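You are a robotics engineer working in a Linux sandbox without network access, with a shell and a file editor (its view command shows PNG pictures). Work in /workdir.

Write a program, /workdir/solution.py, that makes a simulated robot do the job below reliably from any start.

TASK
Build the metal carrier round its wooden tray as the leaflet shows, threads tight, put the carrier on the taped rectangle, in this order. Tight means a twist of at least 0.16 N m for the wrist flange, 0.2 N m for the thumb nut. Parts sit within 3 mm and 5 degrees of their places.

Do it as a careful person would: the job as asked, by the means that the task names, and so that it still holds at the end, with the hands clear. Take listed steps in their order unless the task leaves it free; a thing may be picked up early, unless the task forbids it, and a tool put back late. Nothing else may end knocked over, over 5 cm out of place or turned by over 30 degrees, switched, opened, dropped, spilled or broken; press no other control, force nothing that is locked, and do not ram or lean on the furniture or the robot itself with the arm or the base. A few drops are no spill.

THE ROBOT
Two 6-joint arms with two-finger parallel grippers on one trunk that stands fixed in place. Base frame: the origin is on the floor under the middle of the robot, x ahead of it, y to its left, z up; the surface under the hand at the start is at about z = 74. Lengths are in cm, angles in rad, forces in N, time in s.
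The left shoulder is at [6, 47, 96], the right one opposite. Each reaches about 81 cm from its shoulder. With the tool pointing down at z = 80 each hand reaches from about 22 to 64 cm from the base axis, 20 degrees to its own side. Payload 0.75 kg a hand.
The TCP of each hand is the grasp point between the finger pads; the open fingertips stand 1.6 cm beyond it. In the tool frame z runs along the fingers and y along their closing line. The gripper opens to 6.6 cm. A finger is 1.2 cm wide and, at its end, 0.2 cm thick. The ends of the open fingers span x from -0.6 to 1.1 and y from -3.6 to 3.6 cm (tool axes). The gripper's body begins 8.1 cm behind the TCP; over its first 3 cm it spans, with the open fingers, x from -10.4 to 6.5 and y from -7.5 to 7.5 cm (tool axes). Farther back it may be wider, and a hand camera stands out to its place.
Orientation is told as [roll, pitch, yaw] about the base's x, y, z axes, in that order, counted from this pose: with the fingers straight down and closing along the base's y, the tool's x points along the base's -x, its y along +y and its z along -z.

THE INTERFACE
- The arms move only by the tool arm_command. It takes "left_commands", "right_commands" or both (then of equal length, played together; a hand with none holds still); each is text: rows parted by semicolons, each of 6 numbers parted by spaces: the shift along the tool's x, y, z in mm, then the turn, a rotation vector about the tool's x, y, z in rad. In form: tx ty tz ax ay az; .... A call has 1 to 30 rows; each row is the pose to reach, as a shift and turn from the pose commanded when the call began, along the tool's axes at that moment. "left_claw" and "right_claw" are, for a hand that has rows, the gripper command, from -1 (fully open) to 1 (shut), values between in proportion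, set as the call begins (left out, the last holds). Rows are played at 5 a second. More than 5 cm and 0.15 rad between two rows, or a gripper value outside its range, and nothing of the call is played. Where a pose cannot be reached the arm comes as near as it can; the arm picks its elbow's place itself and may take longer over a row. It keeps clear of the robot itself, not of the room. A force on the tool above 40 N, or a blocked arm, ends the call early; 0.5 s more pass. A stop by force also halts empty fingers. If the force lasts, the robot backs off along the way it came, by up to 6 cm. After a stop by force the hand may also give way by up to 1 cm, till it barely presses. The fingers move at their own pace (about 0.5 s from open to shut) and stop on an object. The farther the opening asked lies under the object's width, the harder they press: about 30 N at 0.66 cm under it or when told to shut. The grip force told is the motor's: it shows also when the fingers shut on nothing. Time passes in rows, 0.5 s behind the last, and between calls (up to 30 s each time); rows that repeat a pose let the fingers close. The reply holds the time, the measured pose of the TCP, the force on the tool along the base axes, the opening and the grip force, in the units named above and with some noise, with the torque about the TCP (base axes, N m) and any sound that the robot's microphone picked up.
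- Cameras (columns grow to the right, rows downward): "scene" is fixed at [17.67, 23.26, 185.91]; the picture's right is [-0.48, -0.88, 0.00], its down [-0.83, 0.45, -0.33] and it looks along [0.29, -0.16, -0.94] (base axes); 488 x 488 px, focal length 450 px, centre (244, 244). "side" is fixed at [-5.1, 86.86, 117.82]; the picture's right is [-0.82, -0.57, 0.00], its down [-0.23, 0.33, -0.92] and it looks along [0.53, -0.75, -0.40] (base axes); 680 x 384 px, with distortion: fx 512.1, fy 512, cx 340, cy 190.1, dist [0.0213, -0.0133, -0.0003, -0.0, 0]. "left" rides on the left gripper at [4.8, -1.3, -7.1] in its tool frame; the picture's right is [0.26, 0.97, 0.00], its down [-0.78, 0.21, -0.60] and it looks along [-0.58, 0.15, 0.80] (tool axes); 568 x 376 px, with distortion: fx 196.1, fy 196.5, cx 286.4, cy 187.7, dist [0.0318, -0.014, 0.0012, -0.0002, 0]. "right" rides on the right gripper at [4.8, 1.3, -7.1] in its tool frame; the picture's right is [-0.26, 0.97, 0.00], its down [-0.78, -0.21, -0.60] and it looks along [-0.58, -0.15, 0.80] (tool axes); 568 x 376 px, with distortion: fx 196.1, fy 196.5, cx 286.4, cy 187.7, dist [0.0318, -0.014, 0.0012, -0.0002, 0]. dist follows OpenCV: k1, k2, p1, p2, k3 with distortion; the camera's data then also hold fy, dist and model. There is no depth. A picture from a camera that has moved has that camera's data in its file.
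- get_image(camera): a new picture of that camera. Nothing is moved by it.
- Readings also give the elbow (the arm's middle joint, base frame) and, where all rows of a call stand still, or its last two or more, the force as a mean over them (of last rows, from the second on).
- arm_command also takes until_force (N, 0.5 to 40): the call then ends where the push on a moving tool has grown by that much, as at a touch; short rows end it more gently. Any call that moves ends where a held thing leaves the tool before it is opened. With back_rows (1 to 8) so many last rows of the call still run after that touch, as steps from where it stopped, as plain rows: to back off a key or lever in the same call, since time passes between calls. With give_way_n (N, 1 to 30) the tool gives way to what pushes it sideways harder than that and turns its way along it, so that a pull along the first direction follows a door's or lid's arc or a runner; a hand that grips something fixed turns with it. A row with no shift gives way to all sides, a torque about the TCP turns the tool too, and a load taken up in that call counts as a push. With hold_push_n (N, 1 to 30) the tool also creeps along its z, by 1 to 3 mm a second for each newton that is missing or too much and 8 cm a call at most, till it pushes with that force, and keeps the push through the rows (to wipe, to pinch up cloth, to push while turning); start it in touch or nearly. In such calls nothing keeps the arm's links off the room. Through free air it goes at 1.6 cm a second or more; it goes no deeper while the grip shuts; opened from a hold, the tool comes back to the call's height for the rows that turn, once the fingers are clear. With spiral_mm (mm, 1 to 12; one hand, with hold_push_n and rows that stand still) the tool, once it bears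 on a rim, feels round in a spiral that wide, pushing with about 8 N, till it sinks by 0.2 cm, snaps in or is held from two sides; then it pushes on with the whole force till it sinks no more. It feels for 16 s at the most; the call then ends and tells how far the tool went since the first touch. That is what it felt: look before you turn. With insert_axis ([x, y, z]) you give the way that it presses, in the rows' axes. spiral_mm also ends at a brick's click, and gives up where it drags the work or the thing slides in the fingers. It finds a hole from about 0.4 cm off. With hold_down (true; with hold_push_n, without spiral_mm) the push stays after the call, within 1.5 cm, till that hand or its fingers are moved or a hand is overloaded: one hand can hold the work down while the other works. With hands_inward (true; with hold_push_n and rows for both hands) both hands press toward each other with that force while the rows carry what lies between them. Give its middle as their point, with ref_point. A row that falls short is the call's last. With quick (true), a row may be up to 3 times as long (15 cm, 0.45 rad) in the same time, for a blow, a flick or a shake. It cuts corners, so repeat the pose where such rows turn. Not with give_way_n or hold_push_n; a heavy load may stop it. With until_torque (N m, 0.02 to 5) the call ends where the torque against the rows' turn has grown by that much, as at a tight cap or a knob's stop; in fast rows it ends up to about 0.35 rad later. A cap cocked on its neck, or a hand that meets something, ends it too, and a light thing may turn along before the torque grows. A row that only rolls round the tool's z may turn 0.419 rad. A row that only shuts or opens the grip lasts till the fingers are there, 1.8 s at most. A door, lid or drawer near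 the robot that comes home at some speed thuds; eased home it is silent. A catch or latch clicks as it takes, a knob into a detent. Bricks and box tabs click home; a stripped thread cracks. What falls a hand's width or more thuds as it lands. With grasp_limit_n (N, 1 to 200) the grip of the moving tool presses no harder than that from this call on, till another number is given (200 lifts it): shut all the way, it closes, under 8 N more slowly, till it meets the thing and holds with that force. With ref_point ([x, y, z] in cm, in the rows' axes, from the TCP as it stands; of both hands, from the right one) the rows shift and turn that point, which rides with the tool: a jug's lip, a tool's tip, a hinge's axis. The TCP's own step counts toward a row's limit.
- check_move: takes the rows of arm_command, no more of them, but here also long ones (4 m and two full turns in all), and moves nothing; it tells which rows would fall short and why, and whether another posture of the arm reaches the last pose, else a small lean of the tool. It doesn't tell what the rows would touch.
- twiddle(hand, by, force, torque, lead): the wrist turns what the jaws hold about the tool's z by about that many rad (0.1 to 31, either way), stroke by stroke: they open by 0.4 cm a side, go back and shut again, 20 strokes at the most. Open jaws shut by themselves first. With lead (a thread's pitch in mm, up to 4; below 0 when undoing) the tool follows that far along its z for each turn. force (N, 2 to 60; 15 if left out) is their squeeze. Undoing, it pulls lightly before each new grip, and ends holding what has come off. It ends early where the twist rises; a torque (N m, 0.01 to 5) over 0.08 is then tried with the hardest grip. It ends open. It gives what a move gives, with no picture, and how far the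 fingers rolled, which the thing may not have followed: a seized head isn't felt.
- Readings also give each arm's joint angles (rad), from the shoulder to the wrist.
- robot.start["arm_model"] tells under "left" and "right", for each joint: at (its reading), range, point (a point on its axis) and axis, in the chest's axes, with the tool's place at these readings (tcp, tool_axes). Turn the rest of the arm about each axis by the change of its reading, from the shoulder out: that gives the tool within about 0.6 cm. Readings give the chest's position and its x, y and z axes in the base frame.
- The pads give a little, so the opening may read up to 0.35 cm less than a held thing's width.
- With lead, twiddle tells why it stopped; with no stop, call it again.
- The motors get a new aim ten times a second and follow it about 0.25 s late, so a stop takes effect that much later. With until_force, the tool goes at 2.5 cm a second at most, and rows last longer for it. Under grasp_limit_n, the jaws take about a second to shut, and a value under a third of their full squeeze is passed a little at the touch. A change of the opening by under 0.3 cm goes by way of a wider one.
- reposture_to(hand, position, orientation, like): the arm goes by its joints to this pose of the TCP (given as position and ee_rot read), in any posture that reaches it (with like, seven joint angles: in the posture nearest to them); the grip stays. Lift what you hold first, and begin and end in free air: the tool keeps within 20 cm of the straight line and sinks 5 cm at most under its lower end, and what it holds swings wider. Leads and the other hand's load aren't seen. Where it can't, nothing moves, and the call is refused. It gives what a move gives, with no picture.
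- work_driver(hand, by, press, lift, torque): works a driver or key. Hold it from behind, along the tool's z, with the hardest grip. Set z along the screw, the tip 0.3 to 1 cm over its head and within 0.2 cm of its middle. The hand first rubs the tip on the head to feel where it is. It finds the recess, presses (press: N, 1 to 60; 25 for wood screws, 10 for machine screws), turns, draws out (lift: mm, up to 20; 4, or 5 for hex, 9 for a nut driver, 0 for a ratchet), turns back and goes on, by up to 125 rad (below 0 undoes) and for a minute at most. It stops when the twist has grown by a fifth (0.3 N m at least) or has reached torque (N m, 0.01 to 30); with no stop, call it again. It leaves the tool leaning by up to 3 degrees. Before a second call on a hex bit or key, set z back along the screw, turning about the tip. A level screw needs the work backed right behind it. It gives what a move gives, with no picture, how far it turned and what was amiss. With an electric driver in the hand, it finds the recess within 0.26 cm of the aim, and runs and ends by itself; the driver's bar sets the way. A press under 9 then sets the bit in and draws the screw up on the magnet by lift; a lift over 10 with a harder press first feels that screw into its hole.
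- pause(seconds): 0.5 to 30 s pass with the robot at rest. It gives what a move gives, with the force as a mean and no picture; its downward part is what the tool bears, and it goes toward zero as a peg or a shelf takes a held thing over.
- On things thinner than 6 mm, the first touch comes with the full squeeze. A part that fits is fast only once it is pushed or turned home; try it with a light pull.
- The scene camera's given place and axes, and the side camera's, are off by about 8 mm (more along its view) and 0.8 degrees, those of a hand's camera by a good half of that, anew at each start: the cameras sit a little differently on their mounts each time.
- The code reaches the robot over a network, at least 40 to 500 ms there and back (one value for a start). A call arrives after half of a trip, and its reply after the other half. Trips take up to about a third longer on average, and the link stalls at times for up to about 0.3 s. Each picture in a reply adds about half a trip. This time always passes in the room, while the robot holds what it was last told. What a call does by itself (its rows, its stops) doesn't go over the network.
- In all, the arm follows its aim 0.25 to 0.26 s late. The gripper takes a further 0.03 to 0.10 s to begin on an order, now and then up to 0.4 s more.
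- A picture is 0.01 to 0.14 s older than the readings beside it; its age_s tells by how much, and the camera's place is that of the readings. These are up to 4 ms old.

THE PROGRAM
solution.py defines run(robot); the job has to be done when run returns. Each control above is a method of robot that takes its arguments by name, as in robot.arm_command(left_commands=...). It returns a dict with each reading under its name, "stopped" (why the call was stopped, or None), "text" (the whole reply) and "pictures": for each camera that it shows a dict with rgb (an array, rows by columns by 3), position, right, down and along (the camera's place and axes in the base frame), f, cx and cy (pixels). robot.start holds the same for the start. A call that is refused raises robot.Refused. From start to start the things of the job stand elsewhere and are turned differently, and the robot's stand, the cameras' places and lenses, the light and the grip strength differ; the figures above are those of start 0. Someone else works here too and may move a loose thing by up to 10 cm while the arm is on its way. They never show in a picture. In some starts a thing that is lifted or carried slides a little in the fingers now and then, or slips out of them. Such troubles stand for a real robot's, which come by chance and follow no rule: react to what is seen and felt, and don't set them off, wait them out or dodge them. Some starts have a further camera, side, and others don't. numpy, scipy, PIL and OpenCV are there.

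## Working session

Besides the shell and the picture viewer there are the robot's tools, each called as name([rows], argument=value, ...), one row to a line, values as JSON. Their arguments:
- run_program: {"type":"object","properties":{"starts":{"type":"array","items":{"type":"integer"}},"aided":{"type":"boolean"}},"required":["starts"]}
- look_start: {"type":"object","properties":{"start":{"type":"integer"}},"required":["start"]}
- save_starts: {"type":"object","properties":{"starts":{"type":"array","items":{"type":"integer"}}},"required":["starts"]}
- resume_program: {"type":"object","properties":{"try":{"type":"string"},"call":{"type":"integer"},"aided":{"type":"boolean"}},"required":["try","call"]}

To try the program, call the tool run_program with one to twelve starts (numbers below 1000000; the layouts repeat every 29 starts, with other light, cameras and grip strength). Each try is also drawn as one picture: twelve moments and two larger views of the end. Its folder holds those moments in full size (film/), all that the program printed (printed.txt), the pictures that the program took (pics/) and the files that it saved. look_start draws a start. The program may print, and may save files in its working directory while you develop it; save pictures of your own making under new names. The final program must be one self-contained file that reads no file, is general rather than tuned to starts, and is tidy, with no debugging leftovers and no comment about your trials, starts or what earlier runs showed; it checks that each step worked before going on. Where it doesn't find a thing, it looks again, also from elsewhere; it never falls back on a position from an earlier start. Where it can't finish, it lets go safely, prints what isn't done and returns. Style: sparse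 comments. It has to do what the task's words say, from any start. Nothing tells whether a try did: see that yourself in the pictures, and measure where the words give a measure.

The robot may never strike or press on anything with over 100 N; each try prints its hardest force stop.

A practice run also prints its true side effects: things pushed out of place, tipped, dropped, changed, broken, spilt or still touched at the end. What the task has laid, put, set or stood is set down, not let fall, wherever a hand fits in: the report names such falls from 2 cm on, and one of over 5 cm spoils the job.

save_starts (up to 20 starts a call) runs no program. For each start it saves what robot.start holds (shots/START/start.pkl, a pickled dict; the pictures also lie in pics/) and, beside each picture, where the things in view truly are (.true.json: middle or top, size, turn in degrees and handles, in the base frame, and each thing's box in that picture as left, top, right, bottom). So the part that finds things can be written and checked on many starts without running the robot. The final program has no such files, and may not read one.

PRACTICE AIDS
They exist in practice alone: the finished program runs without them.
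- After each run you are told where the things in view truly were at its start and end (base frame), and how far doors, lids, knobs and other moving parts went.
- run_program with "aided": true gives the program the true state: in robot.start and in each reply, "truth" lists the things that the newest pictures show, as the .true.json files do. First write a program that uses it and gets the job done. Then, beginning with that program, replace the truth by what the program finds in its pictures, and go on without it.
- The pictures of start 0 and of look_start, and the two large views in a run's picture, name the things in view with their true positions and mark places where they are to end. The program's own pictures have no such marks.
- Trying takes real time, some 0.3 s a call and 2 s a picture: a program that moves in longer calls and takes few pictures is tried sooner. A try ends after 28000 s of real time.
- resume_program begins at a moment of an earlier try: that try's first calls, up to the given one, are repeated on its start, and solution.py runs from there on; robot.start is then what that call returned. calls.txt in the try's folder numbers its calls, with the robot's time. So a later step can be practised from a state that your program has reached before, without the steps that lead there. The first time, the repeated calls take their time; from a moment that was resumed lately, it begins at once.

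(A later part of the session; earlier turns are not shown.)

run_program(starts=[4,6,7,8,9,10,12,14,16,5,13,20], aided=true)

```text
start 4: the program ran to its end; ended at 1616 s after 923 calls; force stops 0; side effects: none; picture: runs/015_start4/film.png
truly, at the start (base frame, cm): carrier middle [46.8, 5.0, 82.9], turned -90.0 degrees; short wooden tray middle [42.4, 30.8, 75.1], turned -81.0 degrees; inert cartridge middle [35.0, 49.1, 75.4], turned 10.0 degrees; inert cartridge middle [38.3, 49.6, 75.4], turned 10.0 degrees; inert cartridge middle [41.7, 50.0, 75.4], turned 10.0 degrees; inert cartridge middle [45.1, 50.5, 75.4], turned 10.0 degrees; inert cartridge middle [48.4, 51.0, 75.4], turned 10.0 degrees; pierced side plate middle [59.7, 43.3, 82.5], turned 12.0 degrees; pierced side plate middle [64.6, 44.4, 82.5], turned 12.0 degrees; air cylinder head middle [31.3, -5.1, 76.3], turned 89.0 degrees; thumb nut middle [60.6, 14.0, 74.7], turned -1.0 degrees; thumb nut middle [46.6, -21.5, 74.7], turned -11.0 degrees; wrist flange middle [65.9, 19.9, 75.8], turned 46.0 degrees; blue air coupler middle [60.3, 28.1, 75.4], turned 130.0 degrees; blue air coupler middle [62.1, -15.5, 75.4], turned -102.0 degrees; taped rectangle top [42.5, -28.5, 74.0], turned -90.0 degrees
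truly, at the end (base frame, cm): carrier middle [42.5, -28.5, 82.9], turned -90.0 degrees; short wooden tray middle [43.3, -28.4, 75.5], turned -90.0 degrees; inert cartridge middle [50.1, -28.3, 75.7], turned 175.0 degrees; inert cartridge middle [36.2, -28.2, 75.7], turned 1.0 degrees; inert cartridge middle [46.7, -28.3, 75.7], turned -178.0 degrees; inert cartridge middle [40.0, -28.3, 75.7], turned -178.0 degrees; inert cartridge middle [43.3, -28.3, 75.7], turned 3.0 degrees; pierced side plate middle [43.1, -20.4, 81.9], turned -90.0 degrees; pierced side plate middle [43.2, -36.6, 81.9], turned 90.0 degrees; air cylinder head middle [43.2, -28.5, 91.7], turned -90.0 degrees; thumb nut middle [43.1, -18.8, 90.9], turned -66.0 degrees; thumb nut middle [43.2, -38.2, 90.9], turned -46.0 degrees; wrist flange middle [43.2, -28.5, 94.6], turned 128.0 degrees; blue air coupler middle [43.2, -23.0, 94.1], turned 39.0 degrees; blue air coupler middle [43.3, -34.0, 94.1], turned 96.0 degrees; taped rectangle top [42.5, -28.5, 74.0], turned -90.0 degrees
[923 1616s p211] real 2325 cpu 75

start 6: the program ran to its end; ended at 2380 s after 1238 calls; force stops 0; side effects: none; picture: runs/015_start6/film.png
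truly, at the start (base frame, cm): carrier middle [42.9, -10.8, 82.9], turned 93.0 degrees; short wooden tray middle [34.5, 14.0, 75.1], turned -90.0 degrees; inert cartridge middle [30.7, 32.7, 75.4], turned -1.0 degrees; inert cartridge middle [34.1, 32.5, 75.4], turned -1.0 degrees; inert cartridge middle [37.5, 32.3, 75.4], turned -1.0 degrees; inert cartridge middle [40.9, 32.1, 75.4], turned -1.0 degrees; inert cartridge middle [44.3, 31.9, 75.4], turned -1.0 degrees; pierced side plate middle [57.3, 27.1, 82.5], turned 14.0 degrees; pierced side plate middle [62.2, 28.3, 82.5], turned 14.0 degrees; air cylinder head middle [53.8, -43.6, 76.3], turned 117.0 degrees; thumb nut middle [25.3, 3.2, 74.7], turned 166.0 degrees; thumb nut middle [33.8, -32.5, 74.7], turned 84.0 degrees; wrist flange middle [52.5, 10.4, 75.8], turned -4.0 degrees; blue air coupler middle [59.3, -12.4, 75.4], turned 153.0 degrees; blue air coupler middle [29.2, -6.7, 75.4], turned 3.0 degrees; taped rectangle top [37.5, -43.5, 74.0], turned -90.0 degrees
truly, at the end (base frame, cm): carrier middle [35.3, -31.1, 82.9], turned 78.0 degrees; short wooden tray middle [34.5, -30.9, 75.5], turned -102.0 degrees; inert cartridge middle [34.6, -30.8, 75.7], turned 170.0 degrees; inert cartridge middle [41.0, -32.1, 75.7], turned 170.0 degrees; inert cartridge middle [27.7, -29.3, 75.7], turned -15.0 degrees; inert cartridge middle [37.8, -31.7, 75.7], turned -8.0 degrees; inert cartridge middle [31.3, -30.0, 75.7], turned -8.0 degrees; pierced side plate middle [32.9, -38.9, 81.9], turned 78.0 degrees; pierced side plate middle [36.2, -23.1, 81.9], turned 78.0 degrees; air cylinder head middle [34.6, -31.0, 91.7], turned 78.0 degrees; thumb nut middle [32.6, -40.5, 90.9], turned -96.0 degrees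; thumb nut middle [36.6, -21.5, 90.9], turned 152.0 degrees; wrist flange middle [34.6, -31.0, 94.6], turned 31.0 degrees; blue air coupler middle [35.8, -25.7, 94.1], turned 38.0 degrees; blue air coupler middle [33.5, -36.4, 94.1], turned 135.0 degrees; taped rectangle top [37.5, -43.5, 74.0], turned -90.0 degrees
                                       ~^^^^^^^^^^^^^^^
  File "solution.py", line 2690, in _
    say('* TROUBLE',trouble,'<'.join(x.name for x in tb[::-1] if x.name not in('_','<lambda>'))[:90]); snap(B); return f(B,trouble)
                                                                                                                       ~^^^^^^^^^^^
  File "solution.py", line 2465, in recover
    self.find(thing)
    ~~~~~~~~~^^^^^^^
  File "solution.py", line 1630, in find
    raise Trouble(f"the {thing.name} is nowhere to be seen")
<run_path>.Trouble: the carrier is nowhere to be seen

[1238 2379s p302] real 3237 cpu 137

start 7: the program ran to its end; ended at 652 s after 351 calls; force stops 0; side effects: none; picture: runs/015_start7/film.png
truly, at the start (base frame, cm): carrier middle [47.6, -7.2, 82.9], turned -8.0 degrees; short wooden tray middle [38.9, 18.9, 75.1], turned -81.0 degrees; inert cartridge middle [32.4, 40.0, 75.4], turned -2.0 degrees; inert cartridge middle [35.8, 39.7, 75.4], turned -2.0 degrees; inert cartridge middle [39.1, 39.4, 75.4], turned -2.0 degrees; inert cartridge middle [42.5, 39.1, 75.4], turned -2.0 degrees; inert cartridge middle [45.9, 38.8, 75.4], turned -2.0 degrees; pierced side plate middle [54.2, 30.9, 82.5], turned -1.0 degrees; pierced side plate middle [59.2, 30.7, 82.5], turned -1.0 degrees; air cylinder head middle [71.7, -37.2, 76.3], turned 19.0 degrees; thumb nut middle [27.8,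 -5.6, 74.7], turned 83.0 degrees; thumb nut middle [46.3, -37.7, 74.7], turned -99.0 degrees; wrist flange middle [53.1, 13.2, 75.8], turned -158.0 degrees; blue air coupler middle [59.8, 16.5, 75.4], turned -7.0 degrees; blue air coupler middle [64.5, 8.4, 75.4], turned -31.0 degrees; taped rectangle top [42.5, -38.5, 74.0], turned -90.0 degrees
truly, at the end (base frame, cm): carrier middle [38.6, 14.0, 82.9], turned 49.0 degrees; short wooden tray middle [37.9, 14.5, 75.5], turned -131.0 degrees; inert cartridge middle [37.7, 14.4, 75.7], turned -54.0 degrees; inert cartridge middle [43.0, 10.0, 75.7], turned 140.0 degrees; inert cartridge middle [35.3, 16.6, 75.7], turned -36.0 degrees; inert cartridge middle [40.5, 12.2, 75.7], turned -35.0 degrees; inert cartridge middle [32.8, 18.8, 75.7], turned 142.0 degrees; pierced side plate middle [32.7, 8.4, 81.9], turned -131.0 degrees; pierced side plate middle [43.4, 20.6, 81.9], turned 49.0 degrees; air cylinder head middle [31.4, -10.6, 76.9], turned 89.0 degrees; thumb nut middle [28.2, -5.5, 75.0], turned 83.0 degrees; thumb nut middle [46.3, -37.7, 74.7], turned -99.0 degrees; wrist flange middle [28.7, 26.8, 75.8], turned 22.0 degrees; blue air coupler middle [59.8, 16.5, 75.4], turned -7.0 degrees; blue air coupler middle [64.5, 8.4, 75.4], turned -31.0 degrees; taped rectangle top [42.5, -38.5, 74.0], turned -90.0 degrees
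f thing.period and thing.name!='cartridge' else np.round(thing.rel(grip.held(grip.pad))-grip.pad,2),loc(thing)); return r
  File "solution.py", line 1761, in take
    self.grasp(arm, thing, grip)
    ~~~~~~~~~~^^^^^^^^^^^^^^^^^^
  File "solution.py", line 1750, in grasp
    self.come_to(arm, thing, grip)
    ~~~~~~~~~~~~^^^^^^^^^^^^^^^^^^
  File "solution.py", line 1730, in come_to
    self.measure([self.picture(arm)], thing)
    ~~~~~~~~~~~~^^^^^^^^^^^^^^^^^^^^^^^^^^^^
  File "solution.py", line 1407, in measure
    raise Unseen(some[-1])
<run_path>.Unseen: the head is not where it should be

[351 651s p108] real 842 cpu 48

start 8: the program ran to its end; ended at 1817 s after 910 calls; force stops 0; side effects: none; picture: runs/015_start8/film.png
truly, at the start (base frame, cm): carrier middle [36.9, -11.9, 82.9], turned 91.0 degrees; short wooden tray middle [38.2, 15.4, 75.1], turned -85.0 degrees; inert cartridge middle [27.9, 45.8, 75.4], turned -8.0 degrees; inert cartridge middle [31.2, 45.1, 75.4], turned -8.0 degrees; inert cartridge middle [34.5, 44.5, 75.4], turned -8.0 degrees; inert cartridge middle [37.9, 43.9, 75.4], turned -8.0 degrees; inert cartridge middle [41.2, 43.2, 75.4], turned -8.0 degrees; pierced side plate middle [59.2, 35.8, 82.5], turned -17.0 degrees; pierced side plate middle [63.9, 34.3, 82.5], turned -17.0 degrees; air cylinder head middle [59.0, -42.9, 76.3], turned 61.0 degrees; thumb nut middle [52.3, 2.1, 74.7], turned 152.0 degrees; thumb nut middle [43.8, -29.5, 74.7], turned -25.0 degrees; wrist flange middle [54.2, 18.5, 75.8], turned -100.0 degrees; blue air coupler middle [57.9, -16.8, 75.4], turned -4.0 degrees; blue air coupler middle [62.7, 15.3, 75.4], turned -35.0 degrees; taped rectangle top [37.5, -33.5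, 74.0], turned -90.0 degrees
truly, at the end (base frame, cm): carrier middle [37.3, -33.4, 82.9], turned 91.0 degrees; short wooden tray middle [36.5, -33.4, 75.5], turned -89.0 degrees; inert cartridge middle [29.8, -33.7, 75.7], turned -177.0 degrees; inert cartridge middle [36.6, -33.5, 75.7], turned -177.0 degrees; inert cartridge middle [43.4, -33.4, 75.7], turned -177.0 degrees; inert cartridge middle [32.9, -33.6, 75.7], turned 3.0 degrees; inert cartridge middle [40.0, -33.5, 75.7], turned 3.0 degrees; pierced side plate middle [36.7, -41.5, 81.9], turned -89.0 degrees; pierced side plate middle [36.4, -25.3, 81.9], turned 91.0 degrees; air cylinder head middle [36.6, -33.5, 91.7], turned -89.0 degrees; thumb nut middle [36.7, -43.1, 90.9], turned -101.0 degrees; thumb nut middle [36.4, -23.7, 90.9], turned 45.0 degrees; wrist flange middle [36.6, -33.5, 94.6], turned -40.0 degrees; blue air coupler middle [36.5, -28.0, 94.1], turned -48.0 degrees; blue air coupler middle [36.7, -39.0, 94.1], turned -66.0 degrees; taped rectangle top [37.5, -33.5, 74.0], turned -90.0 degrees
[910 1817s p216] real 2608 cpu 80

start 9: the program ran to its end; ended at 2440 s after 1216 calls; force stops 1, the hardest at 40 N; side effects: none; picture: runs/015_start9/film.png
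truly, at the start (base frame, cm): carrier middle [52.9, -9.6, 82.9], turned -89.0 degrees; short wooden tray middle [48.6, 17.4, 75.1], turned -93.0 degrees; inert cartridge middle [36.9, 38.1, 75.4], turned -8.0 degrees; inert cartridge middle [40.2, 37.4, 75.4], turned -8.0 degrees; inert cartridge middle [43.6, 36.8, 75.4], turned -8.0 degrees; inert cartridge middle [46.9, 36.2, 75.4], turned -8.0 degrees; inert cartridge middle [50.2, 35.5, 75.4], turned -8.0 degrees; pierced side plate middle [59.9, 35.3, 82.5], turned 14.0 degrees; pierced side plate middle [64.7, 36.5, 82.5], turned 14.0 degrees; air cylinder head middle [65.3, -46.3, 76.3], turned -2.0 degrees; thumb nut middle [33.7, -5.2, 74.7], turned 40.0 degrees; thumb nut middle [45.9, -27.9, 74.7], turned 33.0 degrees; wrist flange middle [69.4, 23.9, 75.8], turned -14.0 degrees; blue air coupler middle [69.8, 14.2, 75.4], turned 87.0 degrees; blue air coupler middle [66.8, -15.6, 75.4], turned 88.0 degrees; taped rectangle top [47.5, -38.5, 74.0], turned -90.0 degrees
truly, at the end (base frame, cm): carrier middle [47.5, -38.5, 82.9], turned -91.0 degrees; short wooden tray middle [48.1, -38.4, 75.5], turned -90.0 degrees; inert cartridge middle [41.3, -38.1, 75.7], turned 1.0 degrees; inert cartridge middle [44.7, -38.1, 75.7], turned -19.0 degrees; inert cartridge middle [51.6, -38.2, 75.7], turned -178.0 degrees; inert cartridge middle [48.1, -38.2, 75.7], turned 2.0 degrees; inert cartridge middle [55.1, -38.2, 75.7], turned 176.0 degrees; pierced side plate middle [48.2, -30.4, 81.9], turned 90.0 degrees; pierced side plate middle [48.2, -46.6, 81.9], turned 89.0 degrees; air cylinder head middle [48.3, -38.5, 91.7], turned 89.0 degrees; thumb nut middle [48.3, -28.8, 91.0], turned 41.0 degrees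; thumb nut middle [48.1, -48.2, 90.9], turned -29.0 degrees; wrist flange middle [48.3, -38.5, 94.6], turned -60.0 degrees; blue air coupler middle [48.3, -33.0, 94.2], turned 141.0 degrees; blue air coupler middle [48.2, -44.0, 94.1], turned -145.0 degrees; taped rectangle top [47.5, -38.5, 74.0], turned -90.0 degrees
[1216 2440s p272] real 3703 cpu 104

start 10: the program ran to its end; ended at 2065 s after 1201 calls; force stops 4, the hardest at 40 N; side effects: none; picture: runs/015_start10/film.png
truly, at the start (base frame, cm): carrier middle [49.8, -10.8, 82.9], turned 77.0 degrees; short wooden tray middle [37.9, 18.4, 75.1], turned -85.0 degrees; inert cartridge middle [29.6, 40.0, 75.4], turned 1.0 degrees; inert cartridge middle [33.0, 39.9, 75.4], turned 1.0 degrees; inert cartridge middle [36.4, 39.8, 75.4], turned 1.0 degrees; inert cartridge middle [39.8, 39.7, 75.4], turned 1.0 degrees; inert cartridge middle [43.2, 39.6, 75.4], turned 1.0 degrees; pierced side plate middle [53.8, 31.0, 82.5], turned -10.0 degrees; pierced side plate middle [58.7, 30.1, 82.5], turned -10.0 degrees; air cylinder head middle [62.6, -38.4, 76.3], turned 159.0 degrees; thumb nut middle [29.1, -3.9, 74.7], turned 86.0 degrees; thumb nut middle [28.7, -13.3, 74.7], turned 124.0 degrees; wrist flange middle [73.6, 33.5, 75.8], turned 38.0 degrees; blue air coupler middle [30.6, 5.2, 75.4], turned -117.0 degrees; blue air coupler middle [55.7, 10.1, 75.4], turned 30.0 degrees; taped rectangle top [42.5, -38.5, 74.0], turned -90.0 degrees
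truly, at the end (base frame, cm): carrier middle [40.7, 13.6, 82.9], turned 55.0 degrees; short wooden tray middle [40.0, 14.0, 75.5], turned 55.0 degrees; inert cartridge middle [39.9, 14.3, 75.7], turned -37.0 degrees; inert cartridge middle [34.4, 17.7, 75.7], turned -130.0 degrees; inert cartridge middle [45.4, 10.3, 75.7], turned 157.0 degrees; inert cartridge middle [42.9, 12.0, 75.7], turned -33.0 degrees; inert cartridge middle [37.3, 16.1, 75.7], turned -33.0 degrees; pierced side plate middle [35.6, 7.3, 81.9], turned 55.0 degrees; pierced side plate middle [44.7, 20.6, 81.9], turned 55.0 degrees; air cylinder head middle [40.1, 14.0, 91.7], turned 55.0 degrees; thumb nut middle [45.7, 22.0, 90.9], turned 152.0 degrees; thumb nut middle [34.6, 6.0, 90.9], turned 6.0 degrees; wrist flange middle [66.9, 34.7, 75.6], turned 90.0 degrees; blue air coupler middle [28.0, 23.2, 75.4], turned -25.0 degrees; blue air coupler middle [55.7, 10.1, 75.4], turned 30.0 degrees; taped rectangle top [42.5, -38.5, 74.0], turned -90.0 degrees
                                        ~^^^^^^^^^^^^^^^
  File "solution.py", line 2690, in _
    say('* TROUBLE',trouble,'<'.join(x.name for x in tb[::-1] if x.name not in('_','<lambda>'))[:90]); snap(B); return f(B,trouble)
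                                                                                                                       ~^^^^^^^^^^^
  File "solution.py", line 2465, in recover
    self.find(thing)
    ~~~~~~~~~^^^^^^^
  File "solution.py", line 1630, in find
    raise Trouble(f"the {thing.name} is nowhere to be seen")
<run_path>.Trouble: the flange is nowhere to be seen

[1201 2065s p309] real 2816 cpu 112

start 12: the program ran to its end; ended at 2210 s after 1166 calls; force stops 0; side effects: none; picture: runs/015_start12/film.png
truly, at the start (base frame, cm): carrier middle [40.6, -2.5, 82.9], turned -85.0 degrees; short wooden tray middle [35.0, 25.0, 75.1], turned -87.0 degrees; inert cartridge middle [28.3, 41.7, 75.4], turned 2.0 degrees; inert cartridge middle [31.7, 41.7, 75.4], turned 2.0 degrees; inert cartridge middle [35.1, 41.6, 75.4], turned 2.0 degrees; inert cartridge middle [38.5, 41.6, 75.4], turned 2.0 degrees; inert cartridge middle [41.9, 41.6, 75.4], turned 2.0 degrees; pierced side plate middle [55.0, 30.0, 82.5], turned 31.0 degrees; pierced side plate middle [59.3, 32.6, 82.5], turned 31.0 degrees; air cylinder head middle [60.1, -34.1, 76.3], turned -74.0 degrees; thumb nut middle [25.7, 6.1, 74.7], turned 64.0 degrees; thumb nut middle [23.7, -11.1, 74.7], turned -42.0 degrees; wrist flange middle [61.7, 16.6, 75.8], turned -29.0 degrees; blue air coupler middle [56.3, 13.5, 75.4], turned 171.0 degrees; blue air coupler middle [65.2, -16.1, 75.4], turned 164.0 degrees; taped rectangle top [37.5, -33.5, 74.0], turned -90.0 degrees
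truly, at the end (base frame, cm): carrier middle [37.5, -33.6, 82.9], turned -90.0 degrees; short wooden tray middle [38.3, -33.5, 75.5], turned 91.0 degrees; inert cartridge middle [31.6, -33.4, 75.7], turned 2.0 degrees; inert cartridge middle [38.5, -33.6, 75.7], turned 4.0 degrees; inert cartridge middle [45.3, -33.4, 75.7], turned 3.0 degrees; inert cartridge middle [35.1, -33.7, 75.7], turned -176.0 degrees; inert cartridge middle [41.5, -33.6, 75.7], turned -2.0 degrees; pierced side plate middle [38.1, -25.5, 81.9], turned -90.0 degrees; pierced side plate middle [38.3, -41.7, 81.9], turned 90.0 degrees; air cylinder head middle [38.2, -33.6, 91.7], turned -89.0 degrees; thumb nut middle [38.2, -23.9, 90.9], turned 130.0 degrees; thumb nut middle [38.3, -43.3, 90.9], turned 33.0 degrees; wrist flange middle [38.2, -33.6, 94.6], turned 168.0 degrees; blue air coupler middle [38.1, -28.1, 94.1], turned -111.0 degrees; blue air coupler middle [38.2, -39.1, 94.1], turned 173.0 degrees; taped rectangle top [37.5, -33.5, 74.0], turned -90.0 degrees
[1166 2210s p276] real 3320 cpu 99

start 14: the program ran to its end; ended at 240 s after 127 calls; force stops 0; side effects: fr tray is still touched; picture: runs/015_start14/film.png
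truly, at the start (base frame, cm): carrier middle [41.3, -8.9, 82.9], turned -86.0 degrees; short wooden tray middle [38.1, 16.0, 75.1], turned -102.0 degrees; inert cartridge middle [25.9, 41.5, 75.4], turned 0.0 degrees; inert cartridge middle [29.3, 41.4, 75.4], turned 0.0 degrees; inert cartridge middle [32.7, 41.2, 75.4], turned 0.0 degrees; inert cartridge middle [36.1, 41.0, 75.4], turned 0.0 degrees; inert cartridge middle [39.5, 40.8, 75.4], turned 0.0 degrees; pierced side plate middle [54.6, 30.6, 82.5], turned 10.0 degrees; pierced side plate middle [59.5, 31.4, 82.5], turned 10.0 degrees; air cylinder head middle [37.5, -40.1, 76.3], turned -121.0 degrees; thumb nut middle [26.0, -16.0, 74.7], turned 126.0 degrees; thumb nut middle [60.3, -20.7, 74.7], turned -138.0 degrees; wrist flange middle [53.2, 12.2, 75.8], turned -168.0 degrees; blue air coupler middle [53.1, 41.6, 75.4], turned 54.0 degrees; blue air coupler middle [59.4, 18.5, 75.4], turned -178.0 degrees; taped rectangle top [37.5, -38.5, 74.0], turned -90.0 degrees
truly, at the end (base frame, cm): carrier middle [41.3, -9.0, 82.9], turned -86.0 degrees; short wooden tray middle [42.2, -9.7, 82.1], turned -86.0 degrees; inert cartridge middle [25.9, 41.5, 75.4], turned 0.0 degrees; inert cartridge middle [29.3, 41.4, 75.4], turned 0.0 degrees; inert cartridge middle [32.7, 41.2, 75.4], turned 0.0 degrees; inert cartridge middle [36.1, 41.0, 75.4], turned 0.0 degrees; inert cartridge middle [39.5, 40.8, 75.4], turned 0.0 degrees; pierced side plate middle [54.6, 30.6, 82.5], turned 10.0 degrees; pierced side plate middle [59.5, 31.4, 82.5], turned 10.0 degrees; air cylinder head middle [37.5, -40.1, 76.3], turned -121.0 degrees; thumb nut middle [26.0, -16.0, 74.7], turned 126.0 degrees; thumb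 nut middle [60.3, -20.7, 74.7], turned -138.0 degrees; wrist flange middle [53.2, 12.2, 75.8], turned -168.0 degrees; blue air coupler middle [53.1, 41.6, 75.4], turned 54.0 degrees; blue air coupler middle [59.4, 18.5, 75.4], turned -178.0 degrees; taped rectangle top [37.5, -38.5, 74.0], turned -90.0 degrees
", line 2213, in put_aside
    spots = self.free_spots(thing).shifted(0.95 * (thing in self.cartridges) * EZ)
            ~~~~~~~~~~~~~~~^^^^^^^
  File "solution.py", line 1799, in free_spots
    spots = spots[self.inland(spots(line)).min(1) > y + 1.5]
                  ~~~~~~~~~~~~~~~~~~~~~~~~~~~~^^^
    return umr_minimum(a, axis, None, out, keepdims, initial, where)
ValueError: zero-size array to reduction operation minimum which has no identity

[127 239s p40] real 341 cpu 22

start 16: the program ran to its end; ended at 481 s after 258 calls; force stops 0; side effects: none; picture: runs/015_start16/film.png
truly, at the start (base frame, cm): carrier middle [38.3, -15.9, 82.9], turned -93.0 degrees; short wooden tray middle [36.6, 15.7, 75.1], turned -87.0 degrees; inert cartridge middle [28.9, 41.7, 75.4], turned -7.0 degrees; inert cartridge middle [32.2, 41.1, 75.4], turned -7.0 degrees; inert cartridge middle [35.6, 40.5, 75.4], turned -7.0 degrees; inert cartridge middle [38.9, 40.0, 75.4], turned -7.0 degrees; inert cartridge middle [42.3, 39.4, 75.4], turned -7.0 degrees; pierced side plate middle [52.4, 34.6, 82.5], turned -16.0 degrees; pierced side plate middle [57.2, 33.2, 82.5], turned -16.0 degrees; air cylinder head middle [58.0, -25.7, 76.3], turned -79.0 degrees; thumb nut middle [23.5, -13.7, 74.7], turned 89.0 degrees; thumb nut middle [56.0, 1.2, 74.7], turned 41.0 degrees; wrist flange middle [57.8, 14.4, 75.8], turned -133.0 degrees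; blue air coupler middle [70.0, 28.9, 75.4], turned 0.0 degrees; blue air coupler middle [59.7, -11.1, 75.4], turned -150.0 degrees; taped rectangle top [37.5, -38.5, 74.0], turned -90.0 degrees
truly, at the end (base frame, cm): carrier middle [33.9, 14.7, 82.9], turned -109.0 degrees; short wooden tray middle [34.4, 14.5, 75.5], turned -109.0 degrees; inert cartridge middle [34.4, 14.6, 75.7], turned -17.0 degrees; inert cartridge middle [37.7, 13.4, 75.7], turned 167.0 degrees; inert cartridge middle [27.7, 16.8, 75.7], turned -19.0 degrees; inert cartridge middle [31.0, 15.6, 75.7], turned -26.0 degrees; inert cartridge middle [42.3, 37.2, 75.4], turned -10.0 degrees; pierced side plate middle [52.4, 34.6, 82.5], turned -16.0 degrees; pierced side plate middle [57.2, 33.2, 82.5], turned -16.0 degrees; air cylinder head middle [58.0, -25.7, 76.3], turned -79.0 degrees; thumb nut middle [23.5, -13.7, 74.7], turned 89.0 degrees; thumb nut middle [56.0, 1.2, 74.7], turned 41.0 degrees; wrist flange middle [57.8, 14.4, 75.8], turned -133.0 degrees; blue air coupler middle [70.0, 28.9, 75.4], turned 0.0 degrees; blue air coupler middle [59.7, -11.1, 75.4], turned -150.0 degrees; taped rectangle top [37.5, -38.5, 74.0], turned -90.0 degrees
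lambda>
    f=getattr(cls,name); setattr(cls,name,lambda self,*a,**k:h(f,self,*a,**k))
                                                             ~^^^^^^^^^^^^^^^
  File "solution.py", line 2686, in _
    r=f(B,things,seat,*a); say('* installed',seat.thing.name,mm(seat.miss(seat.thing)),loc(seat.thing)); return r
  File "solution.py", line 2357, in install
    self.fetch(things, seat)
    ~~~~~~~~~~^^^^^^^^^^^^^^
  File "solution.py", line 2193, in fetch
    raise Trouble(f"the {things[0].name} cannot be brought to its place")
<run_path>.Trouble: the cartridge cannot be brought to its place

[258 481s p78] real 598 cpu 41

start 5: the program ran to its end; ended at 2079 s after 1025 calls; force stops 0; side effects: none; picture: runs/015_start5/film.png
truly, at the start (base frame, cm): carrier middle [54.9, -4.8, 82.9], turned -173.0 degrees; short wooden tray middle [44.7, 30.4, 75.1], turned -95.0 degrees; inert cartridge middle [38.8, 50.7, 75.4], turned -9.0 degrees; inert cartridge middle [42.1, 50.0, 75.4], turned -9.0 degrees; inert cartridge middle [45.5, 49.2, 75.4], turned -9.0 degrees; inert cartridge middle [48.8, 48.5, 75.4], turned -9.0 degrees; inert cartridge middle [52.1, 47.8, 75.4], turned -9.0 degrees; pierced side plate middle [59.2, 44.5, 82.5], turned 4.0 degrees; pierced side plate middle [64.2, 44.8, 82.5], turned 4.0 degrees; air cylinder head middle [64.1, -32.4, 76.3], turned 32.0 degrees; thumb nut middle [36.6, 1.2, 74.7], turned 133.0 degrees; thumb nut middle [45.5, -25.2, 74.7], turned -144.0 degrees; wrist flange middle [44.9, 14.0, 75.8], turned 95.0 degrees; blue air coupler middle [64.7, 30.3, 75.4], turned 160.0 degrees; blue air coupler middle [65.4, 16.1, 75.4], turned -90.0 degrees; taped rectangle top [47.5, -28.5,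 74.0], turned -90.0 degrees
truly, at the end (base frame, cm): carrier middle [47.5, -28.3, 82.9], turned -91.0 degrees; short wooden tray middle [48.4, -28.2, 75.5], turned -91.0 degrees; inert cartridge middle [55.0, -28.1, 75.7], turned 0.0 degrees; inert cartridge middle [41.7, -27.9, 75.7], turned 1.0 degrees; inert cartridge middle [45.0, -28.0, 75.7], turned -178.0 degrees; inert cartridge middle [48.6, -28.0, 75.7], turned 2.0 degrees; inert cartridge middle [52.0, -28.1, 75.7], turned -178.0 degrees; pierced side plate middle [48.4, -20.3, 81.9], turned 89.0 degrees; pierced side plate middle [48.2, -36.4, 81.9], turned -91.0 degrees; air cylinder head middle [48.3, -28.4, 91.7], turned -91.0 degrees; thumb nut middle [48.4, -18.6, 90.9], turned 39.0 degrees; thumb nut middle [48.1, -38.0, 90.9], turned -104.0 degrees; wrist flange middle [48.3, -28.4, 94.6], turned 144.0 degrees; blue air coupler middle [48.2, -33.9, 94.1], turned -36.0 degrees; blue air coupler middle [48.3, -22.9, 94.1], turned 85.0 degrees; taped rectangle top [47.5, -28.5, 74.0], turned -90.0 degrees
[1025 2079s p243] real 2996 cpu 88

start 13: the program ran to its end; ended at 1385 s after 823 calls; force stops 1, the hardest at 40 N; side effects: fr stand on the floor; fr plate1 is still touched; picture: runs/015_start13/film.png
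truly, at the start (base frame, cm): carrier middle [52.3, -4.2, 82.9], turned -3.0 degrees; short wooden tray middle [38.9, 18.1, 75.1], turned -84.0 degrees; inert cartridge middle [33.7, 37.3, 75.4], turned -2.0 degrees; inert cartridge middle [37.1, 37.0, 75.4], turned -2.0 degrees; inert cartridge middle [40.5, 36.7, 75.4], turned -2.0 degrees; inert cartridge middle [43.8, 36.4, 75.4], turned -2.0 degrees; inert cartridge middle [47.2, 36.1, 75.4], turned -2.0 degrees; pierced side plate middle [54.1, 33.3, 82.5], turned -1.0 degrees; pierced side plate middle [59.1, 33.2, 82.5], turned -1.0 degrees; air cylinder head middle [41.3, -42.3, 76.3], turned 10.0 degrees; thumb nut middle [39.2, -20.0, 74.7], turned 86.0 degrees; thumb nut middle [40.4, -27.1, 74.7], turned 159.0 degrees; wrist flange middle [60.2, 12.5, 75.8], turned 161.0 degrees; blue air coupler middle [60.8, 19.6, 75.4], turned 31.0 degrees; blue air coupler middle [75.6, 32.6, 75.4], turned 108.0 degrees; taped rectangle top [42.5, -38.5, 74.0], turned -90.0 degrees
truly, at the end (base frame, cm): carrier middle [38.7, 50.2, 83.6], turned 109.0 degrees; short wooden tray middle [38.2, 49.4, 76.2], turned -71.0 degrees; inert cartridge middle [38.6, 49.4, 76.4], turned -146.0 degrees; inert cartridge middle [41.8, 50.5, 76.4], turned 7.0 degrees; inert cartridge middle [35.2, 48.5, 76.5], turned 12.0 degrees; inert cartridge middle [45.0, 51.6, 76.3], turned -157.0 degrees; inert cartridge middle [32.0, 47.4, 76.6], turned -1.0 degrees; pierced side plate middle [40.6, 42.5, 83.1], turned 109.0 degrees; pierced side plate middle [35.7, 50.2, 98.2], turned -84.0 degrees; air cylinder head middle [41.3, -42.3, 76.3], turned 10.0 degrees; thumb nut middle [39.2, -20.0, 74.7], turned 86.0 degrees;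 thumb nut middle [40.4, -27.1, 74.7], turned 159.0 degrees; wrist flange middle [53.9, 59.5, 75.8], turned -121.0 degrees; blue air coupler middle [61.8, 20.9, 74.7], turned -41.0 degrees; blue air coupler middle [75.6, 32.6, 75.4], turned 108.0 degrees; taped rectangle top [42.5, -38.5, 74.0], turned -90.0 degrees
                                       ~^^^^^^^^^^^^^^^
  File "solution.py", line 2690, in _
    say('* TROUBLE',trouble,'<'.join(x.name for x in tb[::-1] if x.name not in('_','<lambda>'))[:90]); snap(B); return f(B,trouble)
                                                                                                                       ~^^^^^^^^^^^
  File "solution.py", line 2465, in recover
    self.find(thing)
    ~~~~~~~~~^^^^^^^
  File "solution.py", line 1630, in find
    raise Trouble(f"the {thing.name} is nowhere to be seen")
<run_path>.Trouble: the carrier is nowhere to be seen

[823 1385s p244] real 2293 cpu 106

start 20: the program ran to its end; ended at 1779 s after 1095 calls; force stops 2, the hardest at 40 N; side effects: none; picture: runs/015_start20/film.png
truly, at the start (base frame, cm): carrier middle [43.3, -3.5, 82.9], turned -87.0 degrees; short wooden tray middle [39.5, 24.4, 75.1], turned -99.0 degrees; inert cartridge middle [34.2, 47.9, 75.4], turned -21.0 degrees; inert cartridge middle [37.3, 46.6, 75.4], turned -21.0 degrees; inert cartridge middle [40.4, 45.2, 75.4], turned -21.0 degrees; inert cartridge middle [43.5, 43.8, 75.4], turned -21.0 degrees; inert cartridge middle [46.6, 42.4, 75.4], turned -21.0 degrees; pierced side plate middle [59.3, 36.1, 82.5], turned 17.0 degrees; pierced side plate middle [64.1, 37.5, 82.5], turned 17.0 degrees; air cylinder head middle [72.5, -28.6, 76.3], turned 15.0 degrees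; thumb nut middle [28.5, 6.6, 74.7], turned 24.0 degrees; thumb nut middle [55.0, -31.1, 74.7], turned 146.0 degrees; wrist flange middle [61.6, 11.3, 75.8], turned -103.0 degrees; blue air coupler middle [61.9, 25.7, 75.4], turned 107.0 degrees; blue air coupler middle [59.6, 6.1, 75.4], turned -148.0 degrees; taped rectangle top [42.5, -33.5, 74.0], turned -90.0 degrees
truly, at the end (base frame, cm): carrier middle [38.3, 18.8, 82.9], turned -104.0 degrees; short wooden tray middle [39.1, 18.5, 75.5], turned 75.0 degrees; inert cartridge middle [45.6, 16.7, 75.7], turned 156.0 degrees; inert cartridge middle [42.6, 17.4, 75.7], turned 166.0 degrees; inert cartridge middle [32.3, 20.2, 75.7], turned -14.0 degrees; inert cartridge middle [38.9, 18.4, 75.7], turned -12.0 degrees; inert cartridge middle [35.9, 19.5, 75.7], turned 168.0 degrees; pierced side plate middle [40.9, 26.4, 81.9], turned -104.0 degrees; pierced side plate middle [37.1, 10.8, 81.9], turned 76.0 degrees; air cylinder head middle [39.0, 18.5, 91.7], turned 76.0 degrees; thumb nut middle [41.3, 28.0, 90.9], turned 141.0 degrees; thumb nut middle [36.6, 9.2, 90.9], turned 45.0 degrees; wrist flange middle [70.1, 13.6, 75.8], turned -27.0 degrees; blue air coupler middle [61.9, 25.7, 75.4], turned 107.0 degrees; blue air coupler middle [59.6, 6.1, 75.4], turned -148.0 degrees; taped rectangle top [42.5, -33.5, 74.0], turned -90.0 degrees
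thing.period and thing.name!='cartridge' else np.round(thing.rel(grip.held(grip.pad))-grip.pad,2),loc(thing)); return r
  File "solution.py", line 1761, in take
    self.grasp(arm, thing, grip)
    ~~~~~~~~~~^^^^^^^^^^^^^^^^^^
  File "solution.py", line 1750, in grasp
    self.come_to(arm, thing, grip)
    ~~~~~~~~~~~~^^^^^^^^^^^^^^^^^^
  File "solution.py", line 1730, in come_to
    self.measure([self.picture(arm)], thing)
    ~~~~~~~~~~~~^^^^^^^^^^^^^^^^^^^^^^^^^^^^
  File "solution.py", line 1407, in measure
    raise Unseen(some[-1])
<run_path>.Unseen: the flange is not where it should be

[1095 1779s p266] real 2902 cpu 100
```

```bash
cd /workdir; cat lg.sh; for s in 4 6 7 8 9 10 12 14 16 5 13 20; do echo "== $s"; grep -h "TROUBLE\|END\|REFUSED" runs/015_start$s/log.txt | cut -c1-170; done
```

```text
#!/bin/bash
# lg.sh RUN START [level] [from call] [to call]
f=runs/$(printf %03d $((10#$1)))_start$2/log.txt; pat='\] \*'; [ "$3" = 2 ] && pat='\] (\*|  [a-z<])'; [ "$3" = 3 ] && pat='\]'
grep -E "^\[[0-9]+ .*$pat" $f | grep -vE "> stops so far[^|]*$" | awk -v a=${4:-0} -v b=${5:-99999} '{n=substr($1,2)+0; if(n>=a&&n<=b)print}' | sed -E 's/ +/ /g; s/\[ /[/g; s/ \]/]/g; s/74\.0[01] //g; s/ t0\.[0-2]\)/)/g; s/fit pic //' | cut -c1-${W:-190}
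== 4
[923 1616s p211] * END []
== 6
[64 142s p24] * TROUBLE the fingers miss the tray grasp<take<fetch<install<persist
[76 159s p25] * TROUBLE the fingers miss the tray grasp<take<fetch<install<persist
[86 174s p26] * TROUBLE the fingers miss the tray grasp<take<fetch<install<persist
[1142 2162s p260] * TROUBLE the carrier is not where it should be measure<pull<drag<deliver<persist
    try: play_steps(B); B.withdraw(); say('* END',B.undone)
    say('* TROUBLE',trouble,'<'.join(x.name for x in tb[::-1] if x.name not in('_','<lambda>'))[:90]); snap(B); return f(B,trouble)
== 7
[312 580s p94] * TROUBLE the head is not where it should be measure<come_to<grasp<take<carry<relay<<genexpr><fetch<install<persist
[316 586s p96] * TROUBLE the head is not where it should be measure<come_to<grasp<take<carry<relay<<genexpr><fetch<install<persist
[320 592s p98] * TROUBLE the head is not where it should be measure<come_to<grasp<take<carry<relay<<genexpr><fetch<install<persist
[324 598s p100] * TROUBLE the head is not where it should be measure<come_to<grasp<take<carry<relay<<genexpr><fetch<install<persist
[343 633s p105] * TROUBLE the head is not where it should be measure<set_down<carry<relay<<genexpr><fetch<install<persist
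    try: play_steps(B); B.withdraw(); say('* END',B.undone)
== 8
[910 1817s p216] * END []
== 9
[665 1292s p178] * TROUBLE the nut is not where it should be measure<come_to<grasp<take<carry<relay<<genexpr><fetch<install<persist
[1216 2440s p272] * END []
== 10
[130 259s p53] * TROUBLE the nut is not where it should be measure<come_to<grasp<take<carry<relay<shift_carrier<place_for_tray<persist
[543 976s p170] * TROUBLE the left arm is held up go<travel<bring<lodge<install<persist
[988 1685s p255] * TROUBLE the fingers do not get round the nut come_to<poise<screw<persist
[1099 1875s p265] * TROUBLE the flange has slipped out check_hold<go<travel<set_down<carry<relay<<genexpr><fetch<install<persist
    try: play_steps(B); B.withdraw(); say('* END',B.undone)
    say('* TROUBLE',trouble,'<'.join(x.name for x in tb[::-1] if x.name not in('_','<lambda>'))[:90]); snap(B); return f(B,trouble)
== 12
[315 606s p97] * TROUBLE the cartridge has slipped out check_hold<take<fetch<install<persist
[564 1052s p176] * TROUBLE the nut has slipped out check_hold<take<fetch<install<persist
[1166 2210s p276] * END []
== 14
[125 236s p40] * TROUBLE the left arm does not reach far enough line<align<aim<insert<lodge<install<persist
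    try: play_steps(B); B.withdraw(); say('* END',B.undone)
== 16
[165 316s p55] * TROUBLE the cartridge has slipped out check_hold<go<travel<bring<lodge<install<persist
[258 481s p78] * TROUBLE the cartridge cannot be brought to its place fetch<install<persist
[258 481s p78] * TROUBLE the cartridge cannot be brought to its place fetch<install<persist
[258 481s p78] * TROUBLE the cartridge cannot be brought to its place fetch<install<persist
[258 481s p78] * TROUBLE the cartridge cannot be brought to its place fetch<install<persist
[258 481s p78] * TROUBLE the cartridge cannot be brought to its place fetch<install<persist
    try: play_steps(B); B.withdraw(); say('* END',B.undone)
== 5
[67 141s p27] * TROUBLE the fingers miss the tray grasp<take<fetch<install<persist
[1025 2079s p243] * END []
== 13
[516 880s p137] * TROUBLE the plate is not where it should be measure<sight<align<aim<insert<lodge<install<persist
[610 1018s p163] * TROUBLE the plate has to be taken anew bring<lodge<install<persist
[625 1056s p167] * TROUBLE the carrier is not where it should be measure<sight<align<aim<insert<lodge<install<persist
[755 1227s p212] * TROUBLE the carrier is not where it should be measure<sight<align<aim<insert<lodge<install<persist
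    try: play_steps(B); B.withdraw(); say('* END',B.undone)
    say('* TROUBLE',trouble,'<'.join(x.name for x in tb[::-1] if x.name not in('_','<lambda>'))[:90]); snap(B); return f(B,trouble)
== 20
[1031 1675s p236] * TROUBLE the flange has slipped out check_hold<go<travel<set_down<carry<relay<<genexpr><fetch<install<persist
[1047 1700s p243] * TROUBLE the flange is not where it should be measure<come_to<grasp<take<carry<relay<<genexpr><fetch<install<persist
[1052 1713s p245] * TROUBLE the flange is not where it should be measure<come_to<grasp<take<carry<relay<<genexpr><fetch<install<persist
[1070 1744s p254] * TROUBLE the flange is not where it should be measure<come_to<grasp<take<carry<relay<<genexpr><fetch<install<persist
[1089 1771s p263] * TROUBLE the flange is not where it should be measure<come_to<grasp<take<carry<relay<<genexpr><fetch<install<persist
    try: play_steps(B); B.withdraw(); say('* END',B.undone)
```

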